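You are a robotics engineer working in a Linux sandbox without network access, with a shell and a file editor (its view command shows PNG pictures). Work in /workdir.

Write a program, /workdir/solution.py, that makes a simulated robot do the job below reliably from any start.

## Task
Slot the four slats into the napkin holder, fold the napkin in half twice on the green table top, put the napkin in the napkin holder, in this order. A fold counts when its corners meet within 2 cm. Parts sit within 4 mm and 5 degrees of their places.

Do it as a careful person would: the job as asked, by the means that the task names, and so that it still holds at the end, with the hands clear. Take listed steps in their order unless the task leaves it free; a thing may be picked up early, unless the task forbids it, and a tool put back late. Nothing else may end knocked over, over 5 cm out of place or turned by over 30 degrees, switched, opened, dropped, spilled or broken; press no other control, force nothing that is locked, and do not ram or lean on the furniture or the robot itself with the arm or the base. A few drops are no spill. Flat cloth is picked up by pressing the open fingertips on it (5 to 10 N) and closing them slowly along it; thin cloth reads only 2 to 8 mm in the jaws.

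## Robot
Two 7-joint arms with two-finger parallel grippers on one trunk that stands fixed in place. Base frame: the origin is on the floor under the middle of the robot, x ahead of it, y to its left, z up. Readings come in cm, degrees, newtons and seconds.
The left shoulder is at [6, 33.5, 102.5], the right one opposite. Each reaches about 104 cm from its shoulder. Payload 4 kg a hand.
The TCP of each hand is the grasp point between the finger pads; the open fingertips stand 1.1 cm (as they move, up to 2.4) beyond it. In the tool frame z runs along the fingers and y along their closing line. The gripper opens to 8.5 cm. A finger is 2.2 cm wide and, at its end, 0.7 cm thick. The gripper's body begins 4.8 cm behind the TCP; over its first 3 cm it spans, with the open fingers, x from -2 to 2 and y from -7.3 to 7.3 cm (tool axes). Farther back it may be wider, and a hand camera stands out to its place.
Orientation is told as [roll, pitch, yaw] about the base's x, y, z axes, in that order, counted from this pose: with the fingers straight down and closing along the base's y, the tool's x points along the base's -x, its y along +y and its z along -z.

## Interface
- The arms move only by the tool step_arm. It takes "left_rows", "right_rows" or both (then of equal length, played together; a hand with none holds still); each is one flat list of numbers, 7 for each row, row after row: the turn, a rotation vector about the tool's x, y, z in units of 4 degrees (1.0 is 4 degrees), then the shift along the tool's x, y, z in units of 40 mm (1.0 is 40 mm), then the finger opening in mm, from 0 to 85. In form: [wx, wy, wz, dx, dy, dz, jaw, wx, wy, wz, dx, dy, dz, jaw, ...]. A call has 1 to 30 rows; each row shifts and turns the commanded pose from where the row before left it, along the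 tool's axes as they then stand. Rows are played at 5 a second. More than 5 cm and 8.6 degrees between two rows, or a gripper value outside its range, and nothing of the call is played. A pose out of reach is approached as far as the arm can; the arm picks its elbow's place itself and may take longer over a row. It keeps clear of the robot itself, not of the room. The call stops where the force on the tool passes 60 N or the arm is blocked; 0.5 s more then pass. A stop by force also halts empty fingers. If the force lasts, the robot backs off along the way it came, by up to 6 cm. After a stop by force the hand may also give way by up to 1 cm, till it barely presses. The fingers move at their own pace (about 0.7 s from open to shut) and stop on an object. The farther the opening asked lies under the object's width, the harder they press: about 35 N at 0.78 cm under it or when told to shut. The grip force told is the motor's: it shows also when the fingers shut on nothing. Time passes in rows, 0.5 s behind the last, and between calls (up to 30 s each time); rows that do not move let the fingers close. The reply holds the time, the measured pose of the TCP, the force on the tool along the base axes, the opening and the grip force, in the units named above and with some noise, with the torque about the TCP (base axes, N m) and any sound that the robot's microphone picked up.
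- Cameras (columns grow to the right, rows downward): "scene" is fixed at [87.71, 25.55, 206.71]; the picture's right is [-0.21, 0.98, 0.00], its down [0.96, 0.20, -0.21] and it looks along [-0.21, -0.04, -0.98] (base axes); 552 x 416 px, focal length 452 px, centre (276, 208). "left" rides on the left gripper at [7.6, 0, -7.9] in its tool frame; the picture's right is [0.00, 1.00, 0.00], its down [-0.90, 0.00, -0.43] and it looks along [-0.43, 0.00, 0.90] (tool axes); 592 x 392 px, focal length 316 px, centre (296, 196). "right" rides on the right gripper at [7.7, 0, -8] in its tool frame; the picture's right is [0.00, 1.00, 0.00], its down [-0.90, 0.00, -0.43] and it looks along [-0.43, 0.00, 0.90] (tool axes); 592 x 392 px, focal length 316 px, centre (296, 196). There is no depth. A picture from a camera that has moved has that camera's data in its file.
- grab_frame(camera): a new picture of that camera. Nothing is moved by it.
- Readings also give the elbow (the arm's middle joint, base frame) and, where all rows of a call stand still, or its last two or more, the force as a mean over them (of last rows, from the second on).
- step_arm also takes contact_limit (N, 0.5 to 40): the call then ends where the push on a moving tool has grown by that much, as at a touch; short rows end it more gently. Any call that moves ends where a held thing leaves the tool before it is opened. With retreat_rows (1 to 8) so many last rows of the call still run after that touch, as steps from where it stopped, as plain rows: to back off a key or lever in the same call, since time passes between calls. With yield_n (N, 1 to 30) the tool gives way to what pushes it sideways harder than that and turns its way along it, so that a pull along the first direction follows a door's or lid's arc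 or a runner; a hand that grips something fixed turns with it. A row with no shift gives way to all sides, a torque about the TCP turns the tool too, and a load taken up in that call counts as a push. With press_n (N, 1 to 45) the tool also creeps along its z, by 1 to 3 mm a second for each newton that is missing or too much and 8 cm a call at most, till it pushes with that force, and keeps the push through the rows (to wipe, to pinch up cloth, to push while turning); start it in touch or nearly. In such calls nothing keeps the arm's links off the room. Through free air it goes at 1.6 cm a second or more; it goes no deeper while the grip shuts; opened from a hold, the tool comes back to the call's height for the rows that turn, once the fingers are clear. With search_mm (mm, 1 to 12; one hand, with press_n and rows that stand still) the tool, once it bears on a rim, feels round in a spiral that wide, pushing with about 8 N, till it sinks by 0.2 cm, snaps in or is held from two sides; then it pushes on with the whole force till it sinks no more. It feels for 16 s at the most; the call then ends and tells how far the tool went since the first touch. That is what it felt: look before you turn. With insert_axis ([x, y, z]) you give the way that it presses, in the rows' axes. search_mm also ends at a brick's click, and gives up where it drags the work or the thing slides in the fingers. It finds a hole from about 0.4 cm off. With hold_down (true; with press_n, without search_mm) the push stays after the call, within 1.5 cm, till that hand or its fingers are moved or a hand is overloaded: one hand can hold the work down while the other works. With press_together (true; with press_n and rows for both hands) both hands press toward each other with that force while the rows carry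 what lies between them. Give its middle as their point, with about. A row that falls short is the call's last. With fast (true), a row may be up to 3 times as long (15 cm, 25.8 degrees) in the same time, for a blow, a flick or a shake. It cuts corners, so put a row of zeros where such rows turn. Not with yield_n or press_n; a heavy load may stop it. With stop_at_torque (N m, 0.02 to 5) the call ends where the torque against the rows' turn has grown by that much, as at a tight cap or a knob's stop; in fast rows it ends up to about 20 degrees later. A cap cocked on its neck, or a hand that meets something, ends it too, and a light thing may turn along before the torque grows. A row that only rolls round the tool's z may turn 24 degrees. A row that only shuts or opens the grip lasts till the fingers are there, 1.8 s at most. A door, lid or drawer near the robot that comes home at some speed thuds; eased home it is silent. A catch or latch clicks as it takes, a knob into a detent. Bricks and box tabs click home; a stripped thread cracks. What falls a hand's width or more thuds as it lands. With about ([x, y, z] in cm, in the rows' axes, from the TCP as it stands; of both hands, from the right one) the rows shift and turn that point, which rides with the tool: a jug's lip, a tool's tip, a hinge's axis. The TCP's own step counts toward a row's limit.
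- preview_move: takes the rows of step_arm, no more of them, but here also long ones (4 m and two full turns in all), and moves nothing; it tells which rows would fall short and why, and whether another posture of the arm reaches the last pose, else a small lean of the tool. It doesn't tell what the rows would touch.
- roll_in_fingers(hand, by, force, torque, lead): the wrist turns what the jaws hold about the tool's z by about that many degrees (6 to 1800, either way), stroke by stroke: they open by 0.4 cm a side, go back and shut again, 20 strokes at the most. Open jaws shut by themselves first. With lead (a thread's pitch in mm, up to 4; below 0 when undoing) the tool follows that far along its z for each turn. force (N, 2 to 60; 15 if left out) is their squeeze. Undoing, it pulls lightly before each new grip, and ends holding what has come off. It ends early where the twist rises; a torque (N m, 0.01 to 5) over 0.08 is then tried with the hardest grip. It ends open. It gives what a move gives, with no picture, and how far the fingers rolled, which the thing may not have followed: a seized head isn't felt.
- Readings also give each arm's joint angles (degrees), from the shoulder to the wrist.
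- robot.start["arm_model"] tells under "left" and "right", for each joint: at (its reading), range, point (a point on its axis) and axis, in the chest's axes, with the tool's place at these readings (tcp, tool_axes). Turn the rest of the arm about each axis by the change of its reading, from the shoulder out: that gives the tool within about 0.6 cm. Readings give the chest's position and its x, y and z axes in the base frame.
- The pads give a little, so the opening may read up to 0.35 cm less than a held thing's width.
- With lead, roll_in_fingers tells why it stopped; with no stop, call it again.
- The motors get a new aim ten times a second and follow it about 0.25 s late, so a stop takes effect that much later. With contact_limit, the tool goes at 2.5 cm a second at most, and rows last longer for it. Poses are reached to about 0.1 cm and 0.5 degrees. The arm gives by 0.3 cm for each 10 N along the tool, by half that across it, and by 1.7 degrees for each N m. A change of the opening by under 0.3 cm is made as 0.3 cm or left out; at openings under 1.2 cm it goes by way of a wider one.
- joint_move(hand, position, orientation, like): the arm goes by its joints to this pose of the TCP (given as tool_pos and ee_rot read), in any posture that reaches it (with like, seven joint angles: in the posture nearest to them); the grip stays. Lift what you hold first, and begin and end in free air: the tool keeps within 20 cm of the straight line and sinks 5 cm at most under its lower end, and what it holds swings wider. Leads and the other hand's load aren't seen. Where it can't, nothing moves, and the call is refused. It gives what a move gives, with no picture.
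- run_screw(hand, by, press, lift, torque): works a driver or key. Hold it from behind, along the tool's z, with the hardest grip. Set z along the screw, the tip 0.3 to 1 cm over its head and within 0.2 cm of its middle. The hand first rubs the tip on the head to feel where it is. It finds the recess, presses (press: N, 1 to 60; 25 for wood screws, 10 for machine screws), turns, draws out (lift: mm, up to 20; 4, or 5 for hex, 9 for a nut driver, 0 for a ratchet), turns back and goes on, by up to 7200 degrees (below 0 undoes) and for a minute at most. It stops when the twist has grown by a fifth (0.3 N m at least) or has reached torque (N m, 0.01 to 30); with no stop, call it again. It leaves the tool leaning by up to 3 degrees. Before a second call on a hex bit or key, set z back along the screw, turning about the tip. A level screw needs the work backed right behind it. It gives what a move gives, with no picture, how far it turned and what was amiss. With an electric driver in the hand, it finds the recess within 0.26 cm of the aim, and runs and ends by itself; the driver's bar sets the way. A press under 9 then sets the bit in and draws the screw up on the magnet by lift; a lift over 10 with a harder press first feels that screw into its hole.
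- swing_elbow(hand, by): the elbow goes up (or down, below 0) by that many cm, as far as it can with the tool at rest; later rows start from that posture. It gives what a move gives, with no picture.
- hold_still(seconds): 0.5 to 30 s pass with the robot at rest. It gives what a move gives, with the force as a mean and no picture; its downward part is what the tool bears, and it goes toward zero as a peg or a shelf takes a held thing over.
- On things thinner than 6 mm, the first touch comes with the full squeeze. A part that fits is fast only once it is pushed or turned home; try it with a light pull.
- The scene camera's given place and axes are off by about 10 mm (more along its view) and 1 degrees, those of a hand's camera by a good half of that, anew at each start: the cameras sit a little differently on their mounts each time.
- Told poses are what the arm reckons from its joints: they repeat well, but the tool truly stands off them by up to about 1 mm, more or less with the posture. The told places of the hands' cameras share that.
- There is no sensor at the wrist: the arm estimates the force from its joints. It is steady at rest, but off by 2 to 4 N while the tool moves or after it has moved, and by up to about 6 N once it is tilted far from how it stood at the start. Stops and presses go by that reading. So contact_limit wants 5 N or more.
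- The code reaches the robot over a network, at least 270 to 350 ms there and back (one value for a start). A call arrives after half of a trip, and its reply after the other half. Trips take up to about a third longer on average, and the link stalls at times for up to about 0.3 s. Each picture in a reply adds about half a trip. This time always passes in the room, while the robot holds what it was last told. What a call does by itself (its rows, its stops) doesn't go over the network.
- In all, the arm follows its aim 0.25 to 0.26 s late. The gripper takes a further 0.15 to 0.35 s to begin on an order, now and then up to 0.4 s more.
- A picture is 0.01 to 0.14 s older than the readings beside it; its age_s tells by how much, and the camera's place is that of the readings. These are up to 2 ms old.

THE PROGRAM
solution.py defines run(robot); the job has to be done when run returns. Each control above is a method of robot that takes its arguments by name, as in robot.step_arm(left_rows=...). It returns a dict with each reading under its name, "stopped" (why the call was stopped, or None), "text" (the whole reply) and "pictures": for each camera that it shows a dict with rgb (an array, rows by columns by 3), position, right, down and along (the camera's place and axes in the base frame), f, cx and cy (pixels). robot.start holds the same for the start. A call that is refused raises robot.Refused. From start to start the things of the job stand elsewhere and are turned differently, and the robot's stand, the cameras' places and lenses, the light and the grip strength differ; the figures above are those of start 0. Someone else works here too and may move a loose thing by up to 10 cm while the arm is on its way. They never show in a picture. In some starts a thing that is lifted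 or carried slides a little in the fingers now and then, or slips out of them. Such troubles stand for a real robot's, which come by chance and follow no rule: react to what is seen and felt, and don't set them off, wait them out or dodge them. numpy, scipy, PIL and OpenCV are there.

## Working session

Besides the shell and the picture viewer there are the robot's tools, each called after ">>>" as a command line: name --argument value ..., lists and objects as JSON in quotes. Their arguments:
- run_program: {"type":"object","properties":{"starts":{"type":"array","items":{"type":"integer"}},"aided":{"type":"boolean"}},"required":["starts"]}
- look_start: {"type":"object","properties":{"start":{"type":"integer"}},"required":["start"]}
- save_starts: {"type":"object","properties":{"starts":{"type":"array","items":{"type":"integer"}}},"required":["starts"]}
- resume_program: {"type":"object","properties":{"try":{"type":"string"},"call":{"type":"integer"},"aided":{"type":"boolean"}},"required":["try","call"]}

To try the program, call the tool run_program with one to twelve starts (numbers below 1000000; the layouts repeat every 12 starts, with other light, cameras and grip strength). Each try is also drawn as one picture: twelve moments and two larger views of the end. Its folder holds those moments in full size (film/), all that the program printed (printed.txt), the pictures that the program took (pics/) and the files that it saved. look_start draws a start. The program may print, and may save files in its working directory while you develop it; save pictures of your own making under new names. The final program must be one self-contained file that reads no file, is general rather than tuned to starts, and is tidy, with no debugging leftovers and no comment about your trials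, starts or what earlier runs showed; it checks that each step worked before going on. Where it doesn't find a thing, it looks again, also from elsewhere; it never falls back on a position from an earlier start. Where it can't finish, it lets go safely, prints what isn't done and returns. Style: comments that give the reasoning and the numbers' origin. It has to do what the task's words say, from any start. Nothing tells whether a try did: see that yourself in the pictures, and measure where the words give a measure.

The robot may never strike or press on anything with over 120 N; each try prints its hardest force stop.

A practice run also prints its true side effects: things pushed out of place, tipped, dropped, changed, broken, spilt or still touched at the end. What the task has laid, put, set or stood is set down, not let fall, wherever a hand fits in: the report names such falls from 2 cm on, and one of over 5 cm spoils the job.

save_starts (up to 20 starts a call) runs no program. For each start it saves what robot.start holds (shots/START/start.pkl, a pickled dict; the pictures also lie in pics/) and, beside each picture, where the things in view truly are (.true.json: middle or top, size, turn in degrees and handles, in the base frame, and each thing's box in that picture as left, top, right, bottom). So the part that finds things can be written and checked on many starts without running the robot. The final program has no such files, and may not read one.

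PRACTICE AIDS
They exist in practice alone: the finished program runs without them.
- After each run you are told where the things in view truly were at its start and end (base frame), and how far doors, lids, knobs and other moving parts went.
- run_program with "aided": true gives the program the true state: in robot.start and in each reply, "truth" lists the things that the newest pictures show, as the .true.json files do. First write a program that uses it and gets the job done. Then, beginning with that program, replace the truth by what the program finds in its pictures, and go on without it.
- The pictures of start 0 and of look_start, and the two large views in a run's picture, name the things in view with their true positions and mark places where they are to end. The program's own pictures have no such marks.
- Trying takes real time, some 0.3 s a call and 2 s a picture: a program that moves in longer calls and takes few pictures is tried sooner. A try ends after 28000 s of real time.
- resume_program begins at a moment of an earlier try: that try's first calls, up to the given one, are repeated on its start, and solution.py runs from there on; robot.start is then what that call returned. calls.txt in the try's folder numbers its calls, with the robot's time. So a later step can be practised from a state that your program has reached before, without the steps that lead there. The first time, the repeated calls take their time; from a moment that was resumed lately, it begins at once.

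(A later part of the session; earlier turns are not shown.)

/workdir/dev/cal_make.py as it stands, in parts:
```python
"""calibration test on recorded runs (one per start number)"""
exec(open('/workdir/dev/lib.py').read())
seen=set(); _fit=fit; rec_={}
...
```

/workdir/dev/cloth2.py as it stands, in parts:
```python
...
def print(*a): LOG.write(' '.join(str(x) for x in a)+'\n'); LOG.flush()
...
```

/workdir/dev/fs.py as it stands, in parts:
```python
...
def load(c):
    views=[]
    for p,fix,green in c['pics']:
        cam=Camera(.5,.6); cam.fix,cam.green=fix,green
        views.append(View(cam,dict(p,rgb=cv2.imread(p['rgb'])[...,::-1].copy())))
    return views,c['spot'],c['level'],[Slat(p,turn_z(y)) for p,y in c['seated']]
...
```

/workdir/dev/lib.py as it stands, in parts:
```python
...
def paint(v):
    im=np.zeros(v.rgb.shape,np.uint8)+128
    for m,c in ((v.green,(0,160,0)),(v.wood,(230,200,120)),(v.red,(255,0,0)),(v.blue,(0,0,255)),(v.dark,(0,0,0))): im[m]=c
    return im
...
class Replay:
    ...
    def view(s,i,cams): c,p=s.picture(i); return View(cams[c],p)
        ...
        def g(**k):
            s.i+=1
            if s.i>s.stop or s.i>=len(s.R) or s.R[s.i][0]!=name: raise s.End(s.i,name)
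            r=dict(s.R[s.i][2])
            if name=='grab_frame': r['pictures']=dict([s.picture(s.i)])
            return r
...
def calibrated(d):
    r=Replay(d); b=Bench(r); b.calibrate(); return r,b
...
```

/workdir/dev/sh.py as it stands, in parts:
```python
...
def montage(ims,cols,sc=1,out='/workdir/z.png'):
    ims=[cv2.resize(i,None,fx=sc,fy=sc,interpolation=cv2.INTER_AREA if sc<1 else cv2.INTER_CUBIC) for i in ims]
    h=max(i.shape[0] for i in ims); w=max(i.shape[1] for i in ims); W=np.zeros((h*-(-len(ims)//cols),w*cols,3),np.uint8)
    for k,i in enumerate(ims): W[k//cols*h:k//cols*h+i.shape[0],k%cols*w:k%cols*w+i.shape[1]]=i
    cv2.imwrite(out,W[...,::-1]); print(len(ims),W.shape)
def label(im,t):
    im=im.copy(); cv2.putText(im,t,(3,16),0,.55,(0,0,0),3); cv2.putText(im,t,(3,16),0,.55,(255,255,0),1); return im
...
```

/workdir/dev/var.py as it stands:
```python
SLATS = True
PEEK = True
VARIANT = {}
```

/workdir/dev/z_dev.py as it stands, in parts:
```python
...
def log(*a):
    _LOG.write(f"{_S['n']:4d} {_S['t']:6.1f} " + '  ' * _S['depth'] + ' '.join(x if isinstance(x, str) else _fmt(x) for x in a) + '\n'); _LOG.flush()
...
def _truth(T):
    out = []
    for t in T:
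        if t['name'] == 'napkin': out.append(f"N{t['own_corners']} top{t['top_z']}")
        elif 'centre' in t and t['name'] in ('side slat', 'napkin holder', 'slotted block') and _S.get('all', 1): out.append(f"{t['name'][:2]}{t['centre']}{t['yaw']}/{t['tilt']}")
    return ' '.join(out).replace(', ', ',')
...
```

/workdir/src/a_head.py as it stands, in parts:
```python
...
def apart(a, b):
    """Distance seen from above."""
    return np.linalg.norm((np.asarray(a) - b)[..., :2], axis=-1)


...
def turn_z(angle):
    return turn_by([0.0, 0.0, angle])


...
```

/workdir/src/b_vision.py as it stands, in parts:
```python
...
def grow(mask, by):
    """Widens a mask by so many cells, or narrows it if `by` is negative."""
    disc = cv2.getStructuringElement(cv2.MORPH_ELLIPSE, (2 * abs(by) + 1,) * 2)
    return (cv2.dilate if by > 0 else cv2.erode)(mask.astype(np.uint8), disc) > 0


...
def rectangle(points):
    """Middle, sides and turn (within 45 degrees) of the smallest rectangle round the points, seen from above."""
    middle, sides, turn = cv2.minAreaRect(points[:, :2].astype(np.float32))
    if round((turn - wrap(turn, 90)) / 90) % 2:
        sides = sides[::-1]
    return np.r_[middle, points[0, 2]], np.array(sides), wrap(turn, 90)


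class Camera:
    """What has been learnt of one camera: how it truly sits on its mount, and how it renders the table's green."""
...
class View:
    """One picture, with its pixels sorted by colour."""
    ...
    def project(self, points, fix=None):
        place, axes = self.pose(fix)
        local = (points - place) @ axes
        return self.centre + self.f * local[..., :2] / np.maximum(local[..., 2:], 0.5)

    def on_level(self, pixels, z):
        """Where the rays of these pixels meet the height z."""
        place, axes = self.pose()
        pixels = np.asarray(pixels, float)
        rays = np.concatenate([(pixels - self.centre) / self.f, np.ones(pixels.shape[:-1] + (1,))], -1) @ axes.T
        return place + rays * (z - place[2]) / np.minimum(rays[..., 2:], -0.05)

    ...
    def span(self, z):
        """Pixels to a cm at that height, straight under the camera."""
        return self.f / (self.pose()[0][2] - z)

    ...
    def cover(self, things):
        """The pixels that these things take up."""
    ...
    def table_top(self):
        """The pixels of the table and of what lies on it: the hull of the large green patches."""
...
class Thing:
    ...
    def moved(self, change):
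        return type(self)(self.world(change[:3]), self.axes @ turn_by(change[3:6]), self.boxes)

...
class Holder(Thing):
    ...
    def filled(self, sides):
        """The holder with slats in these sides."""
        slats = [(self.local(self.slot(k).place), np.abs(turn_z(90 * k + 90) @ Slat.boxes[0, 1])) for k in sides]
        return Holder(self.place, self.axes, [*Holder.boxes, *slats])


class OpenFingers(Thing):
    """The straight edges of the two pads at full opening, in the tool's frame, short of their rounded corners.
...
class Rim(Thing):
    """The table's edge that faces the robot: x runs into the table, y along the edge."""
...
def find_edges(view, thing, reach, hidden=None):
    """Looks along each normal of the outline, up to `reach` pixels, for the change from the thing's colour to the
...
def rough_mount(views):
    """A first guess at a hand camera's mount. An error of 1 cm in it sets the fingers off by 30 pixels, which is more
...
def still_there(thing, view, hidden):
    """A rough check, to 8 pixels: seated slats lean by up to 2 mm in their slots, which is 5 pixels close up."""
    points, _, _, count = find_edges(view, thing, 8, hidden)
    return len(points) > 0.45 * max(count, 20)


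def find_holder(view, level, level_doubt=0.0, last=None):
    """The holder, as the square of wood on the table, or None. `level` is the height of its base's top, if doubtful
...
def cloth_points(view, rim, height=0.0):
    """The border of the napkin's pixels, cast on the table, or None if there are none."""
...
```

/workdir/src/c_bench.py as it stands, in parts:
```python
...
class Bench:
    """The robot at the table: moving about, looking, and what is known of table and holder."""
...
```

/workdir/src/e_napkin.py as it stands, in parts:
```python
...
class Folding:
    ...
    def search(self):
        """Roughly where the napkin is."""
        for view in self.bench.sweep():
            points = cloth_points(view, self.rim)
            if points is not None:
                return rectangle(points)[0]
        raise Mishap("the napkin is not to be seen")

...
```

>>> save_starts --starts '[220,221,222,223,224,225,226,227,228,229,230,231,232,233,234,235,236,237,238,239]'

```text
shots/220: start.pkl, pics/000_scene.true.json, pics/000_right.true.json, pics/000_left.true.json
shots/221: start.pkl, pics/000_scene.true.json, pics/000_right.true.json, pics/000_left.true.json
shots/222: start.pkl, pics/000_scene.true.json, pics/000_right.true.json, pics/000_left.true.json
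shots/223: start.pkl, pics/000_scene.true.json, pics/000_right.true.json, pics/000_left.true.json
shots/224: start.pkl, pics/000_scene.true.json, pics/000_right.true.json, pics/000_left.true.json
shots/225: start.pkl, pics/000_scene.true.json, pics/000_right.true.json, pics/000_left.true.json
shots/226: start.pkl, pics/000_scene.true.json, pics/000_right.true.json, pics/000_left.true.json
shots/227: start.pkl, pics/000_scene.true.json, pics/000_right.true.json, pics/000_left.true.json
shots/228: start.pkl, pics/000_scene.true.json, pics/000_right.true.json, pics/000_left.true.json
shots/229: start.pkl, pics/000_scene.true.json, pics/000_right.true.json, pics/000_left.true.json
shots/230: start.pkl, pics/000_scene.true.json, pics/000_right.true.json, pics/000_left.true.json
shots/231: start.pkl, pics/000_scene.true.json, pics/000_right.true.json, pics/000_left.true.json
shots/232: start.pkl, pics/000_scene.true.json, pics/000_right.true.json, pics/000_left.true.json
shots/233: start.pkl, pics/000_scene.true.json, pics/000_right.true.json, pics/000_left.true.json
shots/234: start.pkl, pics/000_scene.true.json, pics/000_right.true.json, pics/000_left.true.json
shots/235: start.pkl, pics/000_scene.true.json, pics/000_right.true.json, pics/000_left.true.json
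shots/236: start.pkl, pics/000_scene.true.json, pics/000_right.true.json, pics/000_left.true.json
shots/237: start.pkl, pics/000_scene.true.json, pics/000_right.true.json, pics/000_left.true.json
shots/238: start.pkl, pics/000_scene.true.json, pics/000_right.true.json, pics/000_left.true.json
shots/239: start.pkl, pics/000_scene.true.json, pics/000_right.true.json, pics/000_left.true.json
```

>>> save_starts --starts '[240,241,242,243,244,245,246,247,248,249,250,251,252,253,254,255,256,257,258,259]'

```text
shots/240: start.pkl, pics/000_scene.true.json, pics/000_right.true.json, pics/000_left.true.json
shots/241: start.pkl, pics/000_scene.true.json, pics/000_right.true.json, pics/000_left.true.json
shots/242: start.pkl, pics/000_scene.true.json, pics/000_right.true.json, pics/000_left.true.json
shots/243: start.pkl, pics/000_scene.true.json, pics/000_right.true.json, pics/000_left.true.json
shots/244: start.pkl, pics/000_scene.true.json, pics/000_right.true.json, pics/000_left.true.json
shots/245: start.pkl, pics/000_scene.true.json, pics/000_right.true.json, pics/000_left.true.json
shots/246: start.pkl, pics/000_scene.true.json, pics/000_right.true.json, pics/000_left.true.json
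shots/247: start.pkl, pics/000_scene.true.json, pics/000_right.true.json, pics/000_left.true.json
shots/248: start.pkl, pics/000_scene.true.json, pics/000_right.true.json, pics/000_left.true.json
shots/249: start.pkl, pics/000_scene.true.json, pics/000_right.true.json, pics/000_left.true.json
shots/250: start.pkl, pics/000_scene.true.json, pics/000_right.true.json, pics/000_left.true.json
shots/251: start.pkl, pics/000_scene.true.json, pics/000_right.true.json, pics/000_left.true.json
shots/252: start.pkl, pics/000_scene.true.json, pics/000_right.true.json, pics/000_left.true.json
shots/253: start.pkl, pics/000_scene.true.json, pics/000_right.true.json, pics/000_left.true.json
shots/254: start.pkl, pics/000_scene.true.json, pics/000_right.true.json, pics/000_left.true.json
shots/255: start.pkl, pics/000_scene.true.json, pics/000_right.true.json, pics/000_left.true.json
shots/256: start.pkl, pics/000_scene.true.json, pics/000_right.true.json, pics/000_left.true.json
shots/257: start.pkl, pics/000_scene.true.json, pics/000_right.true.json, pics/000_left.true.json
shots/258: start.pkl, pics/000_scene.true.json, pics/000_right.true.json, pics/000_left.true.json
shots/259: start.pkl, pics/000_scene.true.json, pics/000_right.true.json, pics/000_left.true.json
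```

```bash
cd /workdir; cat shots/100/pics/000_scene.true.json | head -c 1200; python - <<'EOF'
import pickle
s=pickle.load(open('/workdir/shots/100/start.pkl','rb'))
print({k:v for k,v in s.items() if k not in ('pictures','text','arm_model','truth')})
EOF
```

```text
{"time_s": 0.0, "things": [{"name": "napkin holder", "centre": [71.3, -13.0, 76.1], "size": [24.0, 24.0, 4.2], "yaw": -146.0, "tilt": 0, "foot_top_z": [74.0, 78.2], "box": [83, 138, 209, 263]}, {"name": "side slat", "centre": [58.3, 53.5, 76.6], "size": [19.3, 0.9, 4.0], "yaw": -100.0, "tilt": 0, "foot_top_z": [74.6, 78.6], "box": [361, 149, 436, 171]}, {"name": "side slat", "centre": [61.7, 52.9, 76.6], "size": [19.3, 0.9, 4.0], "yaw": -100.0, "tilt": 0, "foot_top_z": [74.6, 78.6], "box": [359, 161, 434, 183]}, {"name": "side slat", "centre": [65.0, 52.3, 76.6], "size": [19.3, 0.9, 4.0], "yaw": -100.0, "tilt": 0, "foot_top_z": [74.6, 78.6], "box": [356, 173, 432, 195]}, {"name": "side slat", "centre": [68.4, 51.7, 76.6], "size": [19.3, 0.9, 4.0], "yaw": -100.0, "tilt": 0, "foot_top_z": [74.6, 78.6], "box": [354, 186, 430, 207]}, {"name": "napkin", "centre": [74.4, 24.7, 74.0], "corners": [[56.8, 40.4, 74.1], [58.9, 8.2, 74.1], [91.1, 9.6, 74.1], [89.1, 41.8, 74.1]], "top_z": 74.1, "own_corners": [[56.8, 40.4, 74.1], [58.9, 8.2, 74.1], [91.1, 9.6, 74.1], [89.1, 41.8, 74.1]], "lies_open": 1.0, "box": [227, 156, 352, 280]}, {"name": "green table top", "top": [79.8, 25.0, 74.0], "size{'stopped': None, 'time': 0.0, 'left_tool_pos': [51.23, 55.11, 99.96], 'left_ee_rot': [0.0, 0.0, 0.0], 'left_contact_force': [0.0, 0.0, 0.0], 'left_torque': [0.0, 0.0, 0.0], 'left_width': 8.53, 'left_gripper_force': 0.1, 'left_joint angles': [-1.2, 32.3, 42.9, 78.4, -21.9, 77.7, -135.8], 'left_elbow': [28.81, 34.19, 137.79], 'right_tool_pos':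 [45.84, -3.47, 99.2], 'right_ee_rot': [0.0, 0.0, 0.0], 'right_contact_force': [0.0, 0.0, 0.0], 'right_torque': [0.0, 0.0, 0.0], 'right_width': 8.53, 'right_gripper_force': 0.1, 'right_joint angles': [29.3, 28.5, -11.4, 79.6, 5.6, 72.5, 139.0], 'right_elbow': [23.7, -23.7, 139.5], 'chest position': [0.01, -0.0, 102.48], 'chest axes': [[1.0, 0.0, 0.0], [0.0, 1.0, 0.0], [0.0, 0.0, 1.0]]}
```

```bash
cd /workdir; export OMP_NUM_THREADS=1 OPENBLAS_NUM_THREADS=1; cat > dev/scr.py <<'EOF'
"""screens saved starts"""
exec(open('/workdir/dev/lib.py').read())
rows={}
for s in list(range(100,260)):
    st=pickle.load(open(f'/workdir/shots/{s}/start.pkl','rb')); R={}
    T=json.load(open(f'/workdir/shots/{s}/pics/000_scene.true.json'))['things']; by=lambda n:[t for t in T if t['name']==n]
    for c in ('scene','left','right'):
        cam=Camera(1,1); v=View(cam,st['pictures'][c]); g=grow(v.green,-4)
        R[c+'_gfrac']=g.mean()
        if g.sum()>500:
            R[c+'_bright']=np.median(v.rgb.max(2)[g]); R[c+'_noise']=(v.rgb-cv2.GaussianBlur(v.rgb,(0,0),1.2))[g].std()/R[c+'_bright']*100
            R[c+'_a'],R[c+'_b']=cam.green
        R[c+'_clip']=(v.rgb.max(2)>250).mean(); R[c+'_f']=v.f
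        if c!='scene':
            col=OpenFingers.colours; OpenFingers.colours=staticmethod(lambda v:(~(v.green|v.wood|v.red|v.cloth)|(v.rgb.max(2)<50),(v.green|v.wood|v.red|v.cloth)&(v.rgb.max(2)>50)))
            m=rough_mount([v]); OpenFingers.colours=staticmethod(col); R[c+'_mx'],R[c+'_my'],R[c+'_mz']=m[:3]
        else:
            R['cam_x'],R['cam_y'],R['cam_z']=v.told[0]; R['span']=v.span(74); R['lean']=np.degrees(np.arccos(-v.told[1][2,2]))
            h=find_holder(v,75.,4.); H=by('napkin holder')
            R['holder_err']=apart(h.place,H[0]['centre']) if h and H else np.nan; R['holder_dz']=h.place[2]-75 if h else np.nan; R['holder_sup']=h.support[0] if h else 0
            top=np.argwhere(grow(v.table_top(),2))[:,::-1]; m,sd,t=rectangle(v.on_level(top,74.)); tt=by('green table top')[0]['top']
            R['tab_a'],R['tab_b']=sd; R['tab_t']=t; R['rim_err']=m[0]-sd[0]/2-49.8; R['tab_dy']=m[1]-tt[1]
            C=v.project(np.array(tt)+np.array([[30,60,0],[30,-60,0],[-30,60,0],[-30,-60,0]])); R['tab_out']=max((-C).max(),(C-v.size).max())/v.span(74)
            def marg(p): C=v.project(np.array(p)); return min(C.min(),(v.size-C).min())/v.span(74)
            R['holder_in']=marg(H[0]['centre']) if H else -99; K=by('slotted block'); R['rack_in']=marg(K[0]['centre']) if K else -99
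            rim=Rim([0,0,74.],np.eye(3)); p=cloth_points(v,rim); N=by('napkin')
            R['cloth_err']=np.nan if p is None or not N else apart(rectangle(p)[0],np.mean(N[0]['own_corners'],0))
    rows[s]=R
pickle.dump(rows,open('/workdir/dev/scr.pkl','wb'))
for k in rows[100]:
    L=sorted((R[k],s) for s,R in rows.items() if k in R and not np.isnan(R[k])); nn=[s for s,R in rows.items() if k not in R or np.isnan(R[k])]
    print(k,'med %.2f'%L[len(L)//2][0],'lo',' '.join(f'{s}:{x:.2f}' for x,s in L[:3]),'hi',' '.join(f'{s}:{x:.2f}' for x,s in L[-3:]),'nan',len(nn),nn[:8])
EOF
time python dev/scr.py
```

```text
scene_gfrac med 0.17 lo 201:0.08 171:0.08 164:0.09 hi 234:0.28 100:0.28 173:0.30 nan 0 []
scene_bright med 157.00 lo 143:118.00 124:119.00 151:119.00 hi 246:198.00 247:201.00 218:213.00 nan 0 []
scene_noise med 1.20 lo 235:0.59 182:0.60 229:0.64 hi 100:1.81 125:1.86 124:2.02 nan 0 []
scene_a med -0.02 lo 123:-0.15 183:-0.11 150:-0.09 hi 148:0.07 244:0.08 122:0.09 nan 0 []
scene_b med 0.25 lo 240:0.13 205:0.15 220:0.15 hi 124:0.33 244:0.34 166:0.35 nan 0 []
scene_clip med 0.01 lo 111:0.00 112:0.00 124:0.00 hi 247:0.07 200:0.09 218:0.09 nan 0 []
scene_f med 400.20 lo 201:285.50 171:288.80 164:296.90 hi 173:498.60 146:500.20 140:500.40 nan 0 []
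cam_x med 83.55 lo 146:35.55 188:41.33 222:41.91 hi 126:97.44 125:97.46 173:97.50 nan 0 []
cam_y med 28.43 lo 143:-20.61 246:-20.35 185:-18.21 hi 136:67.37 139:67.45 195:70.37 nan 0 []
cam_z med 204.58 lo 136:197.18 149:197.71 139:197.75 hi 213:207.50 241:207.77 103:210.85 nan 0 []
span med 3.12 lo 201:2.15 171:2.24 164:2.25 hi 173:3.83 146:4.02 140:4.04 nan 0 []
lean med 12.12 lo 189:1.15 228:2.14 119:2.81 hi 136:23.58 125:23.62 149:23.98 nan 0 []
holder_err med 1.58 lo 124:0.14 252:0.16 138:0.25 hi 196:4.19 231:4.19 145:4.40 nan 0 []
holder_dz med -0.15 lo 155:-3.26 175:-3.09 182:-3.01 hi 116:2.63 186:2.78 100:2.87 nan 0 []
holder_sup med 0.97 lo 177:0.75 130:0.82 122:0.86 hi 102:1.00 233:1.00 223:1.00 nan 0 []
tab_a med 60.78 lo 175:59.19 182:59.38 151:59.47 hi 249:61.84 100:62.05 248:62.45 nan 0 []
tab_b med 120.71 lo 175:117.51 182:117.94 155:118.27 hi 116:122.84 114:122.87 100:122.92 nan 0 []
tab_t med 0.04 lo 175:-1.47 148:-1.31 127:-1.26 hi 103:1.13 112:1.14 181:1.54 nan 0 []
rim_err med -0.41 lo 145:-4.88 236:-4.34 102:-3.89 hi 147:2.81 247:3.01 130:3.02 nan 0 []
tab_dy med -0.28 lo 235:-4.61 196:-4.31 215:-4.27 hi 230:3.55 161:3.85 213:4.21 nan 0 []
tab_out med -1.49 lo 209:-18.42 233:-17.57 171:-17.33 hi 126:38.16 168:38.19 112:38.24 nan 0 []
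holder_in med 52.20 lo 181:32.41 139:35.83 217:38.07 hi 185:73.23 104:74.57 201:74.82 nan 0 []
rack_in med 41.31 lo 103:-99.00 171:-99.00 123:21.54 hi 216:71.78 219:72.53 182:72.96 nan 0 []
cloth_err med 2.10 lo 259:0.21 204:0.25 124:0.26 hi 235:14.59 139:15.77 138:16.83 nan 12 [104, 127, 129, 133, 135, 145, 164, 171]
left_gfrac med 0.28 lo 171:0.08 103:0.08 129:0.15 hi 248:0.39 112:0.41 218:0.45 nan 0 []
left_bright med 161.00 lo 111:113.00 239:119.00 257:119.00 hi 227:206.00 178:209.00 164:253.00 nan 0 []
left_noise med 1.43 lo 254:0.60 104:0.67 214:0.67 hi 120:2.44 209:2.47 171:2.66 nan 0 []
left_a med -0.02 lo 245:-0.11 108:-0.10 224:-0.09 hi 131:0.06 228:0.07 152:0.11 nan 0 []
left_b med 0.27 lo 199:0.15 220:0.15 245:0.17 hi 247:0.35 174:0.36 228:0.37 nan 0 []
left_clip med 0.00 lo 102:0.00 104:0.00 108:0.00 hi 127:0.04 178:0.06 164:0.29 nan 0 []
left_f med 316.30 lo 100:316.30 101:316.30 102:316.30 hi 257:316.30 258:316.30 259:316.30 nan 0 []
left_mx med 0.00 lo 186:-1.20 233:-1.00 171:-0.80 hi 188:0.80 204:0.80 211:0.80 nan 0 []
left_my med 0.00 lo 110:-1.00 130:-1.00 244:-0.80 hi 206:0.60 227:0.60 231:0.60 nan 0 []
left_mz med -0.40 lo 184:-2.00 205:-2.00 110:-1.60 hi 218:1.20 225:1.20 243:1.20 nan 0 []
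right_gfrac med 0.16 lo 160:0.01 144:0.11 228:0.11 hi 100:0.24 133:0.25 229:0.26 nan 0 []
right_bright med 163.00 lo 131:119.00 248:121.00 100:131.00 hi 246:216.00 145:221.00 160:253.00 nan 0 []
right_noise med 1.84 lo 237:1.06 241:1.09 115:1.10 hi 199:2.64 138:2.65 252:2.65 nan 0 []
right_a med -0.02 lo 203:-0.11 176:-0.10 222:-0.09 hi 233:0.04 226:0.06 136:0.06 nan 0 []
right_b med 0.26 lo 220:0.15 176:0.16 181:0.16 hi 192:0.33 188:0.33 166:0.37 nan 0 []
right_clip med 0.00 lo 100:0.00 101:0.00 105:0.00 hi 150:0.09 227:0.09 160:0.35 nan 0 []
right_f med 316.30 lo 100:316.30 101:316.30 102:316.30 hi 257:316.30 258:316.30 259:316.30 nan 0 []
right_mx med 0.00 lo 100:-1.00 257:-1.00 144:-0.80 hi 188:0.80 244:0.80 255:1.00 nan 0 []
right_my med 0.00 lo 190:-1.00 240:-1.00 122:-0.80 hi 121:0.80 164:0.80 253:0.80 nan 0 []
right_mz med 0.00 lo 112:-1.60 118:-1.60 155:-1.60 hi 149:1.60 186:1.60 196:1.60 nan 0 []
real	1m16.161s
user	1m12.305s
sys	0m3.274s
```

```bash
cd /workdir; export OMP_NUM_THREADS=1; cat > /tmp/v.py <<'EOF'
exec(open('/workdir/dev/lib.py').read())
ims=[]
for a in sys.argv[1:]:
    s,c=a.split(':'); st=pickle.load(open(f'/workdir/shots/{s}/start.pkl','rb')); v=View(Camera(1,1),st['pictures'][c])
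    p=paint(v); p[v.cloth&~v.blue]=255
    ims+= [label(cv2.resize(x,(330,230),interpolation=cv2.INTER_AREA),a) for x in (v.rgb.astype(np.uint8),p)]
montage(ims,4)
EOF
python /tmp/v.py 164:left 160:right 171:left 103:left 126:scene 201:scene 218:scene 124:scene
```

```text
16 (920, 1320, 3)
```

View /workdir/z.png

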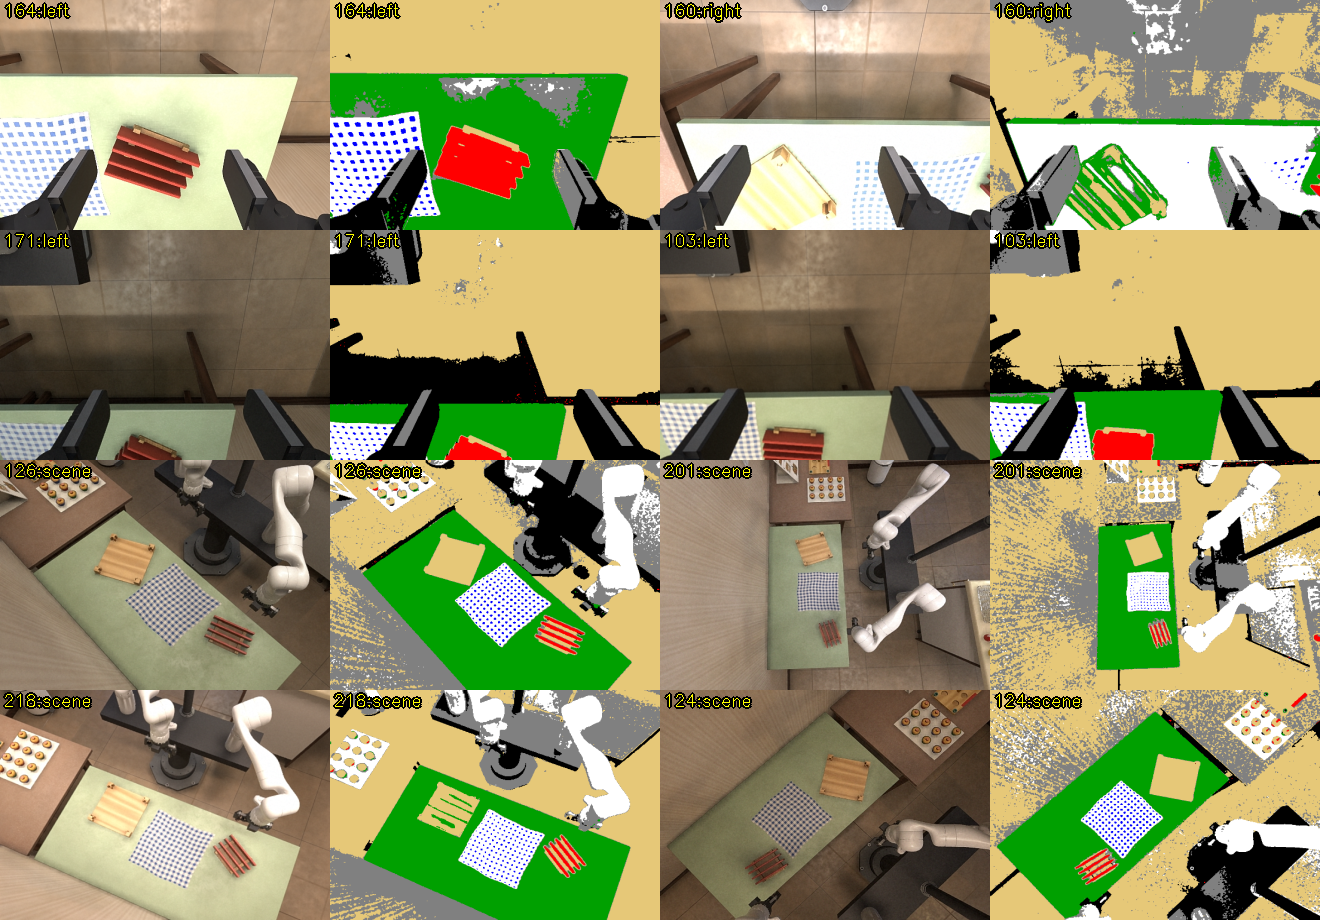

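```bash
cd /workdir; export OMP_NUM_THREADS=1 OPENBLAS_NUM_THREADS=1; cat > /tmp/st.py <<'EOF'
exec(open('/workdir/dev/lib.py').read())
def thing(l,cls):
    m=re.search(r'(\[[^\]]*\]) y(\S+)',l); th=cls(json.loads(m[1]),turn_z(float(m[2])))
    m=re.search(r' p(\S+) r(\S+)',l)
    return th.moved([0,0,0,float(m[2]),-float(m[1]),0]) if m else th
for path in sorted(glob.glob('/workdir/runs/042_*'))+sorted(glob.glob('/workdir/runs/041_*')):
    d=path.split('/')[-1]; L=open(path+'/log.txt').read().split('\n')
    if not any('> seat' in l for l in L): continue
    r,b=calibrated(d); out=[]; inseat=False
    for k,l in enumerate(L):
        if '< inspect_holder' in l:
            H=thing(L[k-1],Holder); seated=[j for j in range(4) if float(re.search(r's\[(.*?)\]',L[k-5+j])[1])>0.38]; H=H.filled(seated)
        if '> seat' in l: inseat=True
        if '!!' in l: inseat=False
        if inseat and ' pic ' in l and 'fit S' in L[k+1]:
            inseat=False; i=int(l.split()[0]); v=r.view(i,b.cameras); held=thing(L[k+1],Slat)
            hidden=grow(v.cover([held])|v.dark,1); p,n,_,c=find_edges(v,H,8,hidden)
            out.append(f"{len(p)/max(c,20):.2f}"+('!' if 'no longer' in L[k+3] else ''))
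    print(d,' '.join(out))
EOF
python /tmp/st.py
```

```text
042_start12 0.39! 1.00 0.90 0.99 0.90
042_start13 1.00 0.78 0.95 0.85 0.93
042_start14 1.00 0.88 0.92 0.88
042_start15 1.00 1.00 0.88 0.88
042_start16 1.00 0.94 1.00 0.93 0.91
042_start19 0.40! 0.96 1.00 0.96 0.97
042_start20 1.00 0.92 0.97 1.00
041_start48 1.00 1.00 1.00 1.00
041_start51 0.92 0.99 1.00 0.89
041_start54 1.00 0.93 0.97 0.94
041_start55 0.90 0.92 0.97 1.00
041_start56 0.89 0.17! 0.99 0.98 1.00
041_start57 1.00 0.95 1.00 0.99
041_start59 1.00 1.00 0.97 0.89
041_start60 1.00 0.98 0.92 0.99
041_start61 1.00 1.00 0.93 0.92
041_start62 1.00 1.00 0.98 0.88
041_start63 0.90 0.91 0.89 1.00
041_start64 0.91 0.85 1.00 1.00
```

```bash
cd /workdir; sed -i 's/return len(points) > 0.45 \* max(count, 20)/return len(points) > 0.6 * max(count, 20)/' src/b_vision.py; cat >> dev/cl.py <<'EOF'
_st = still_there
def still_there(thing, view, hidden):
    p, _, _, c = find_edges(view, thing, 8, hidden); log('still', len(p), c); return _st(thing, view, hidden)
_cal3 = Bench.calibrate
def _cal4(bench):
    _cal3(bench); log('cams', *[c.fix for c in bench.cameras.values()], *[c.green for c in bench.cameras.values()])
Bench.calibrate = _cal4
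EOF
cat > dev/ev2.sh <<'EOF'
#!/bin/bash
# whole-job event summary: ev2.sh GLOB
for d in /workdir/runs/$1; do echo "== ${d##*/} $(cat $d/printed.txt | head -3)"; grep -E '!!|FAULT|DROP|> (seat|stand|turn_up|shift|drag|fetch_holder|arrange|fold|fold_over|put_away|lies_inside)|Error|##' $d/log.txt | grep -v 'changed by' | sed -E 's/^ *([0-9]+) +[0-9.]+ +/\1 /; s/> (seat|stand|turn_up|shift|drag|fetch_holder|arrange|fold_over|fold|put_away|lies_inside).*/\1/; s/mv .*## stopped in row ([0-9]+) [^:]*: (.{22}).*/[r\1 \2]/; s/mv .*## heard/heard/; s/!! Mishap (the )?/!/; s/ \[[a-z_]+:[0-9]+.*, ([a-z_]+):[0-9]+, ([a-z_]+):[0-9]+\]/ @\1/' | tr '\n' ';' | cut -c1-${2:-1200}; echo; done
EOF
chmod +x dev/ev2.sh; sed -i 's/PEEK = True/PEEK = False/' dev/var.py; dev/build.sh z_dev var cl
```

```text
UNDEFINED _F in _brief
1884 solution.py
```

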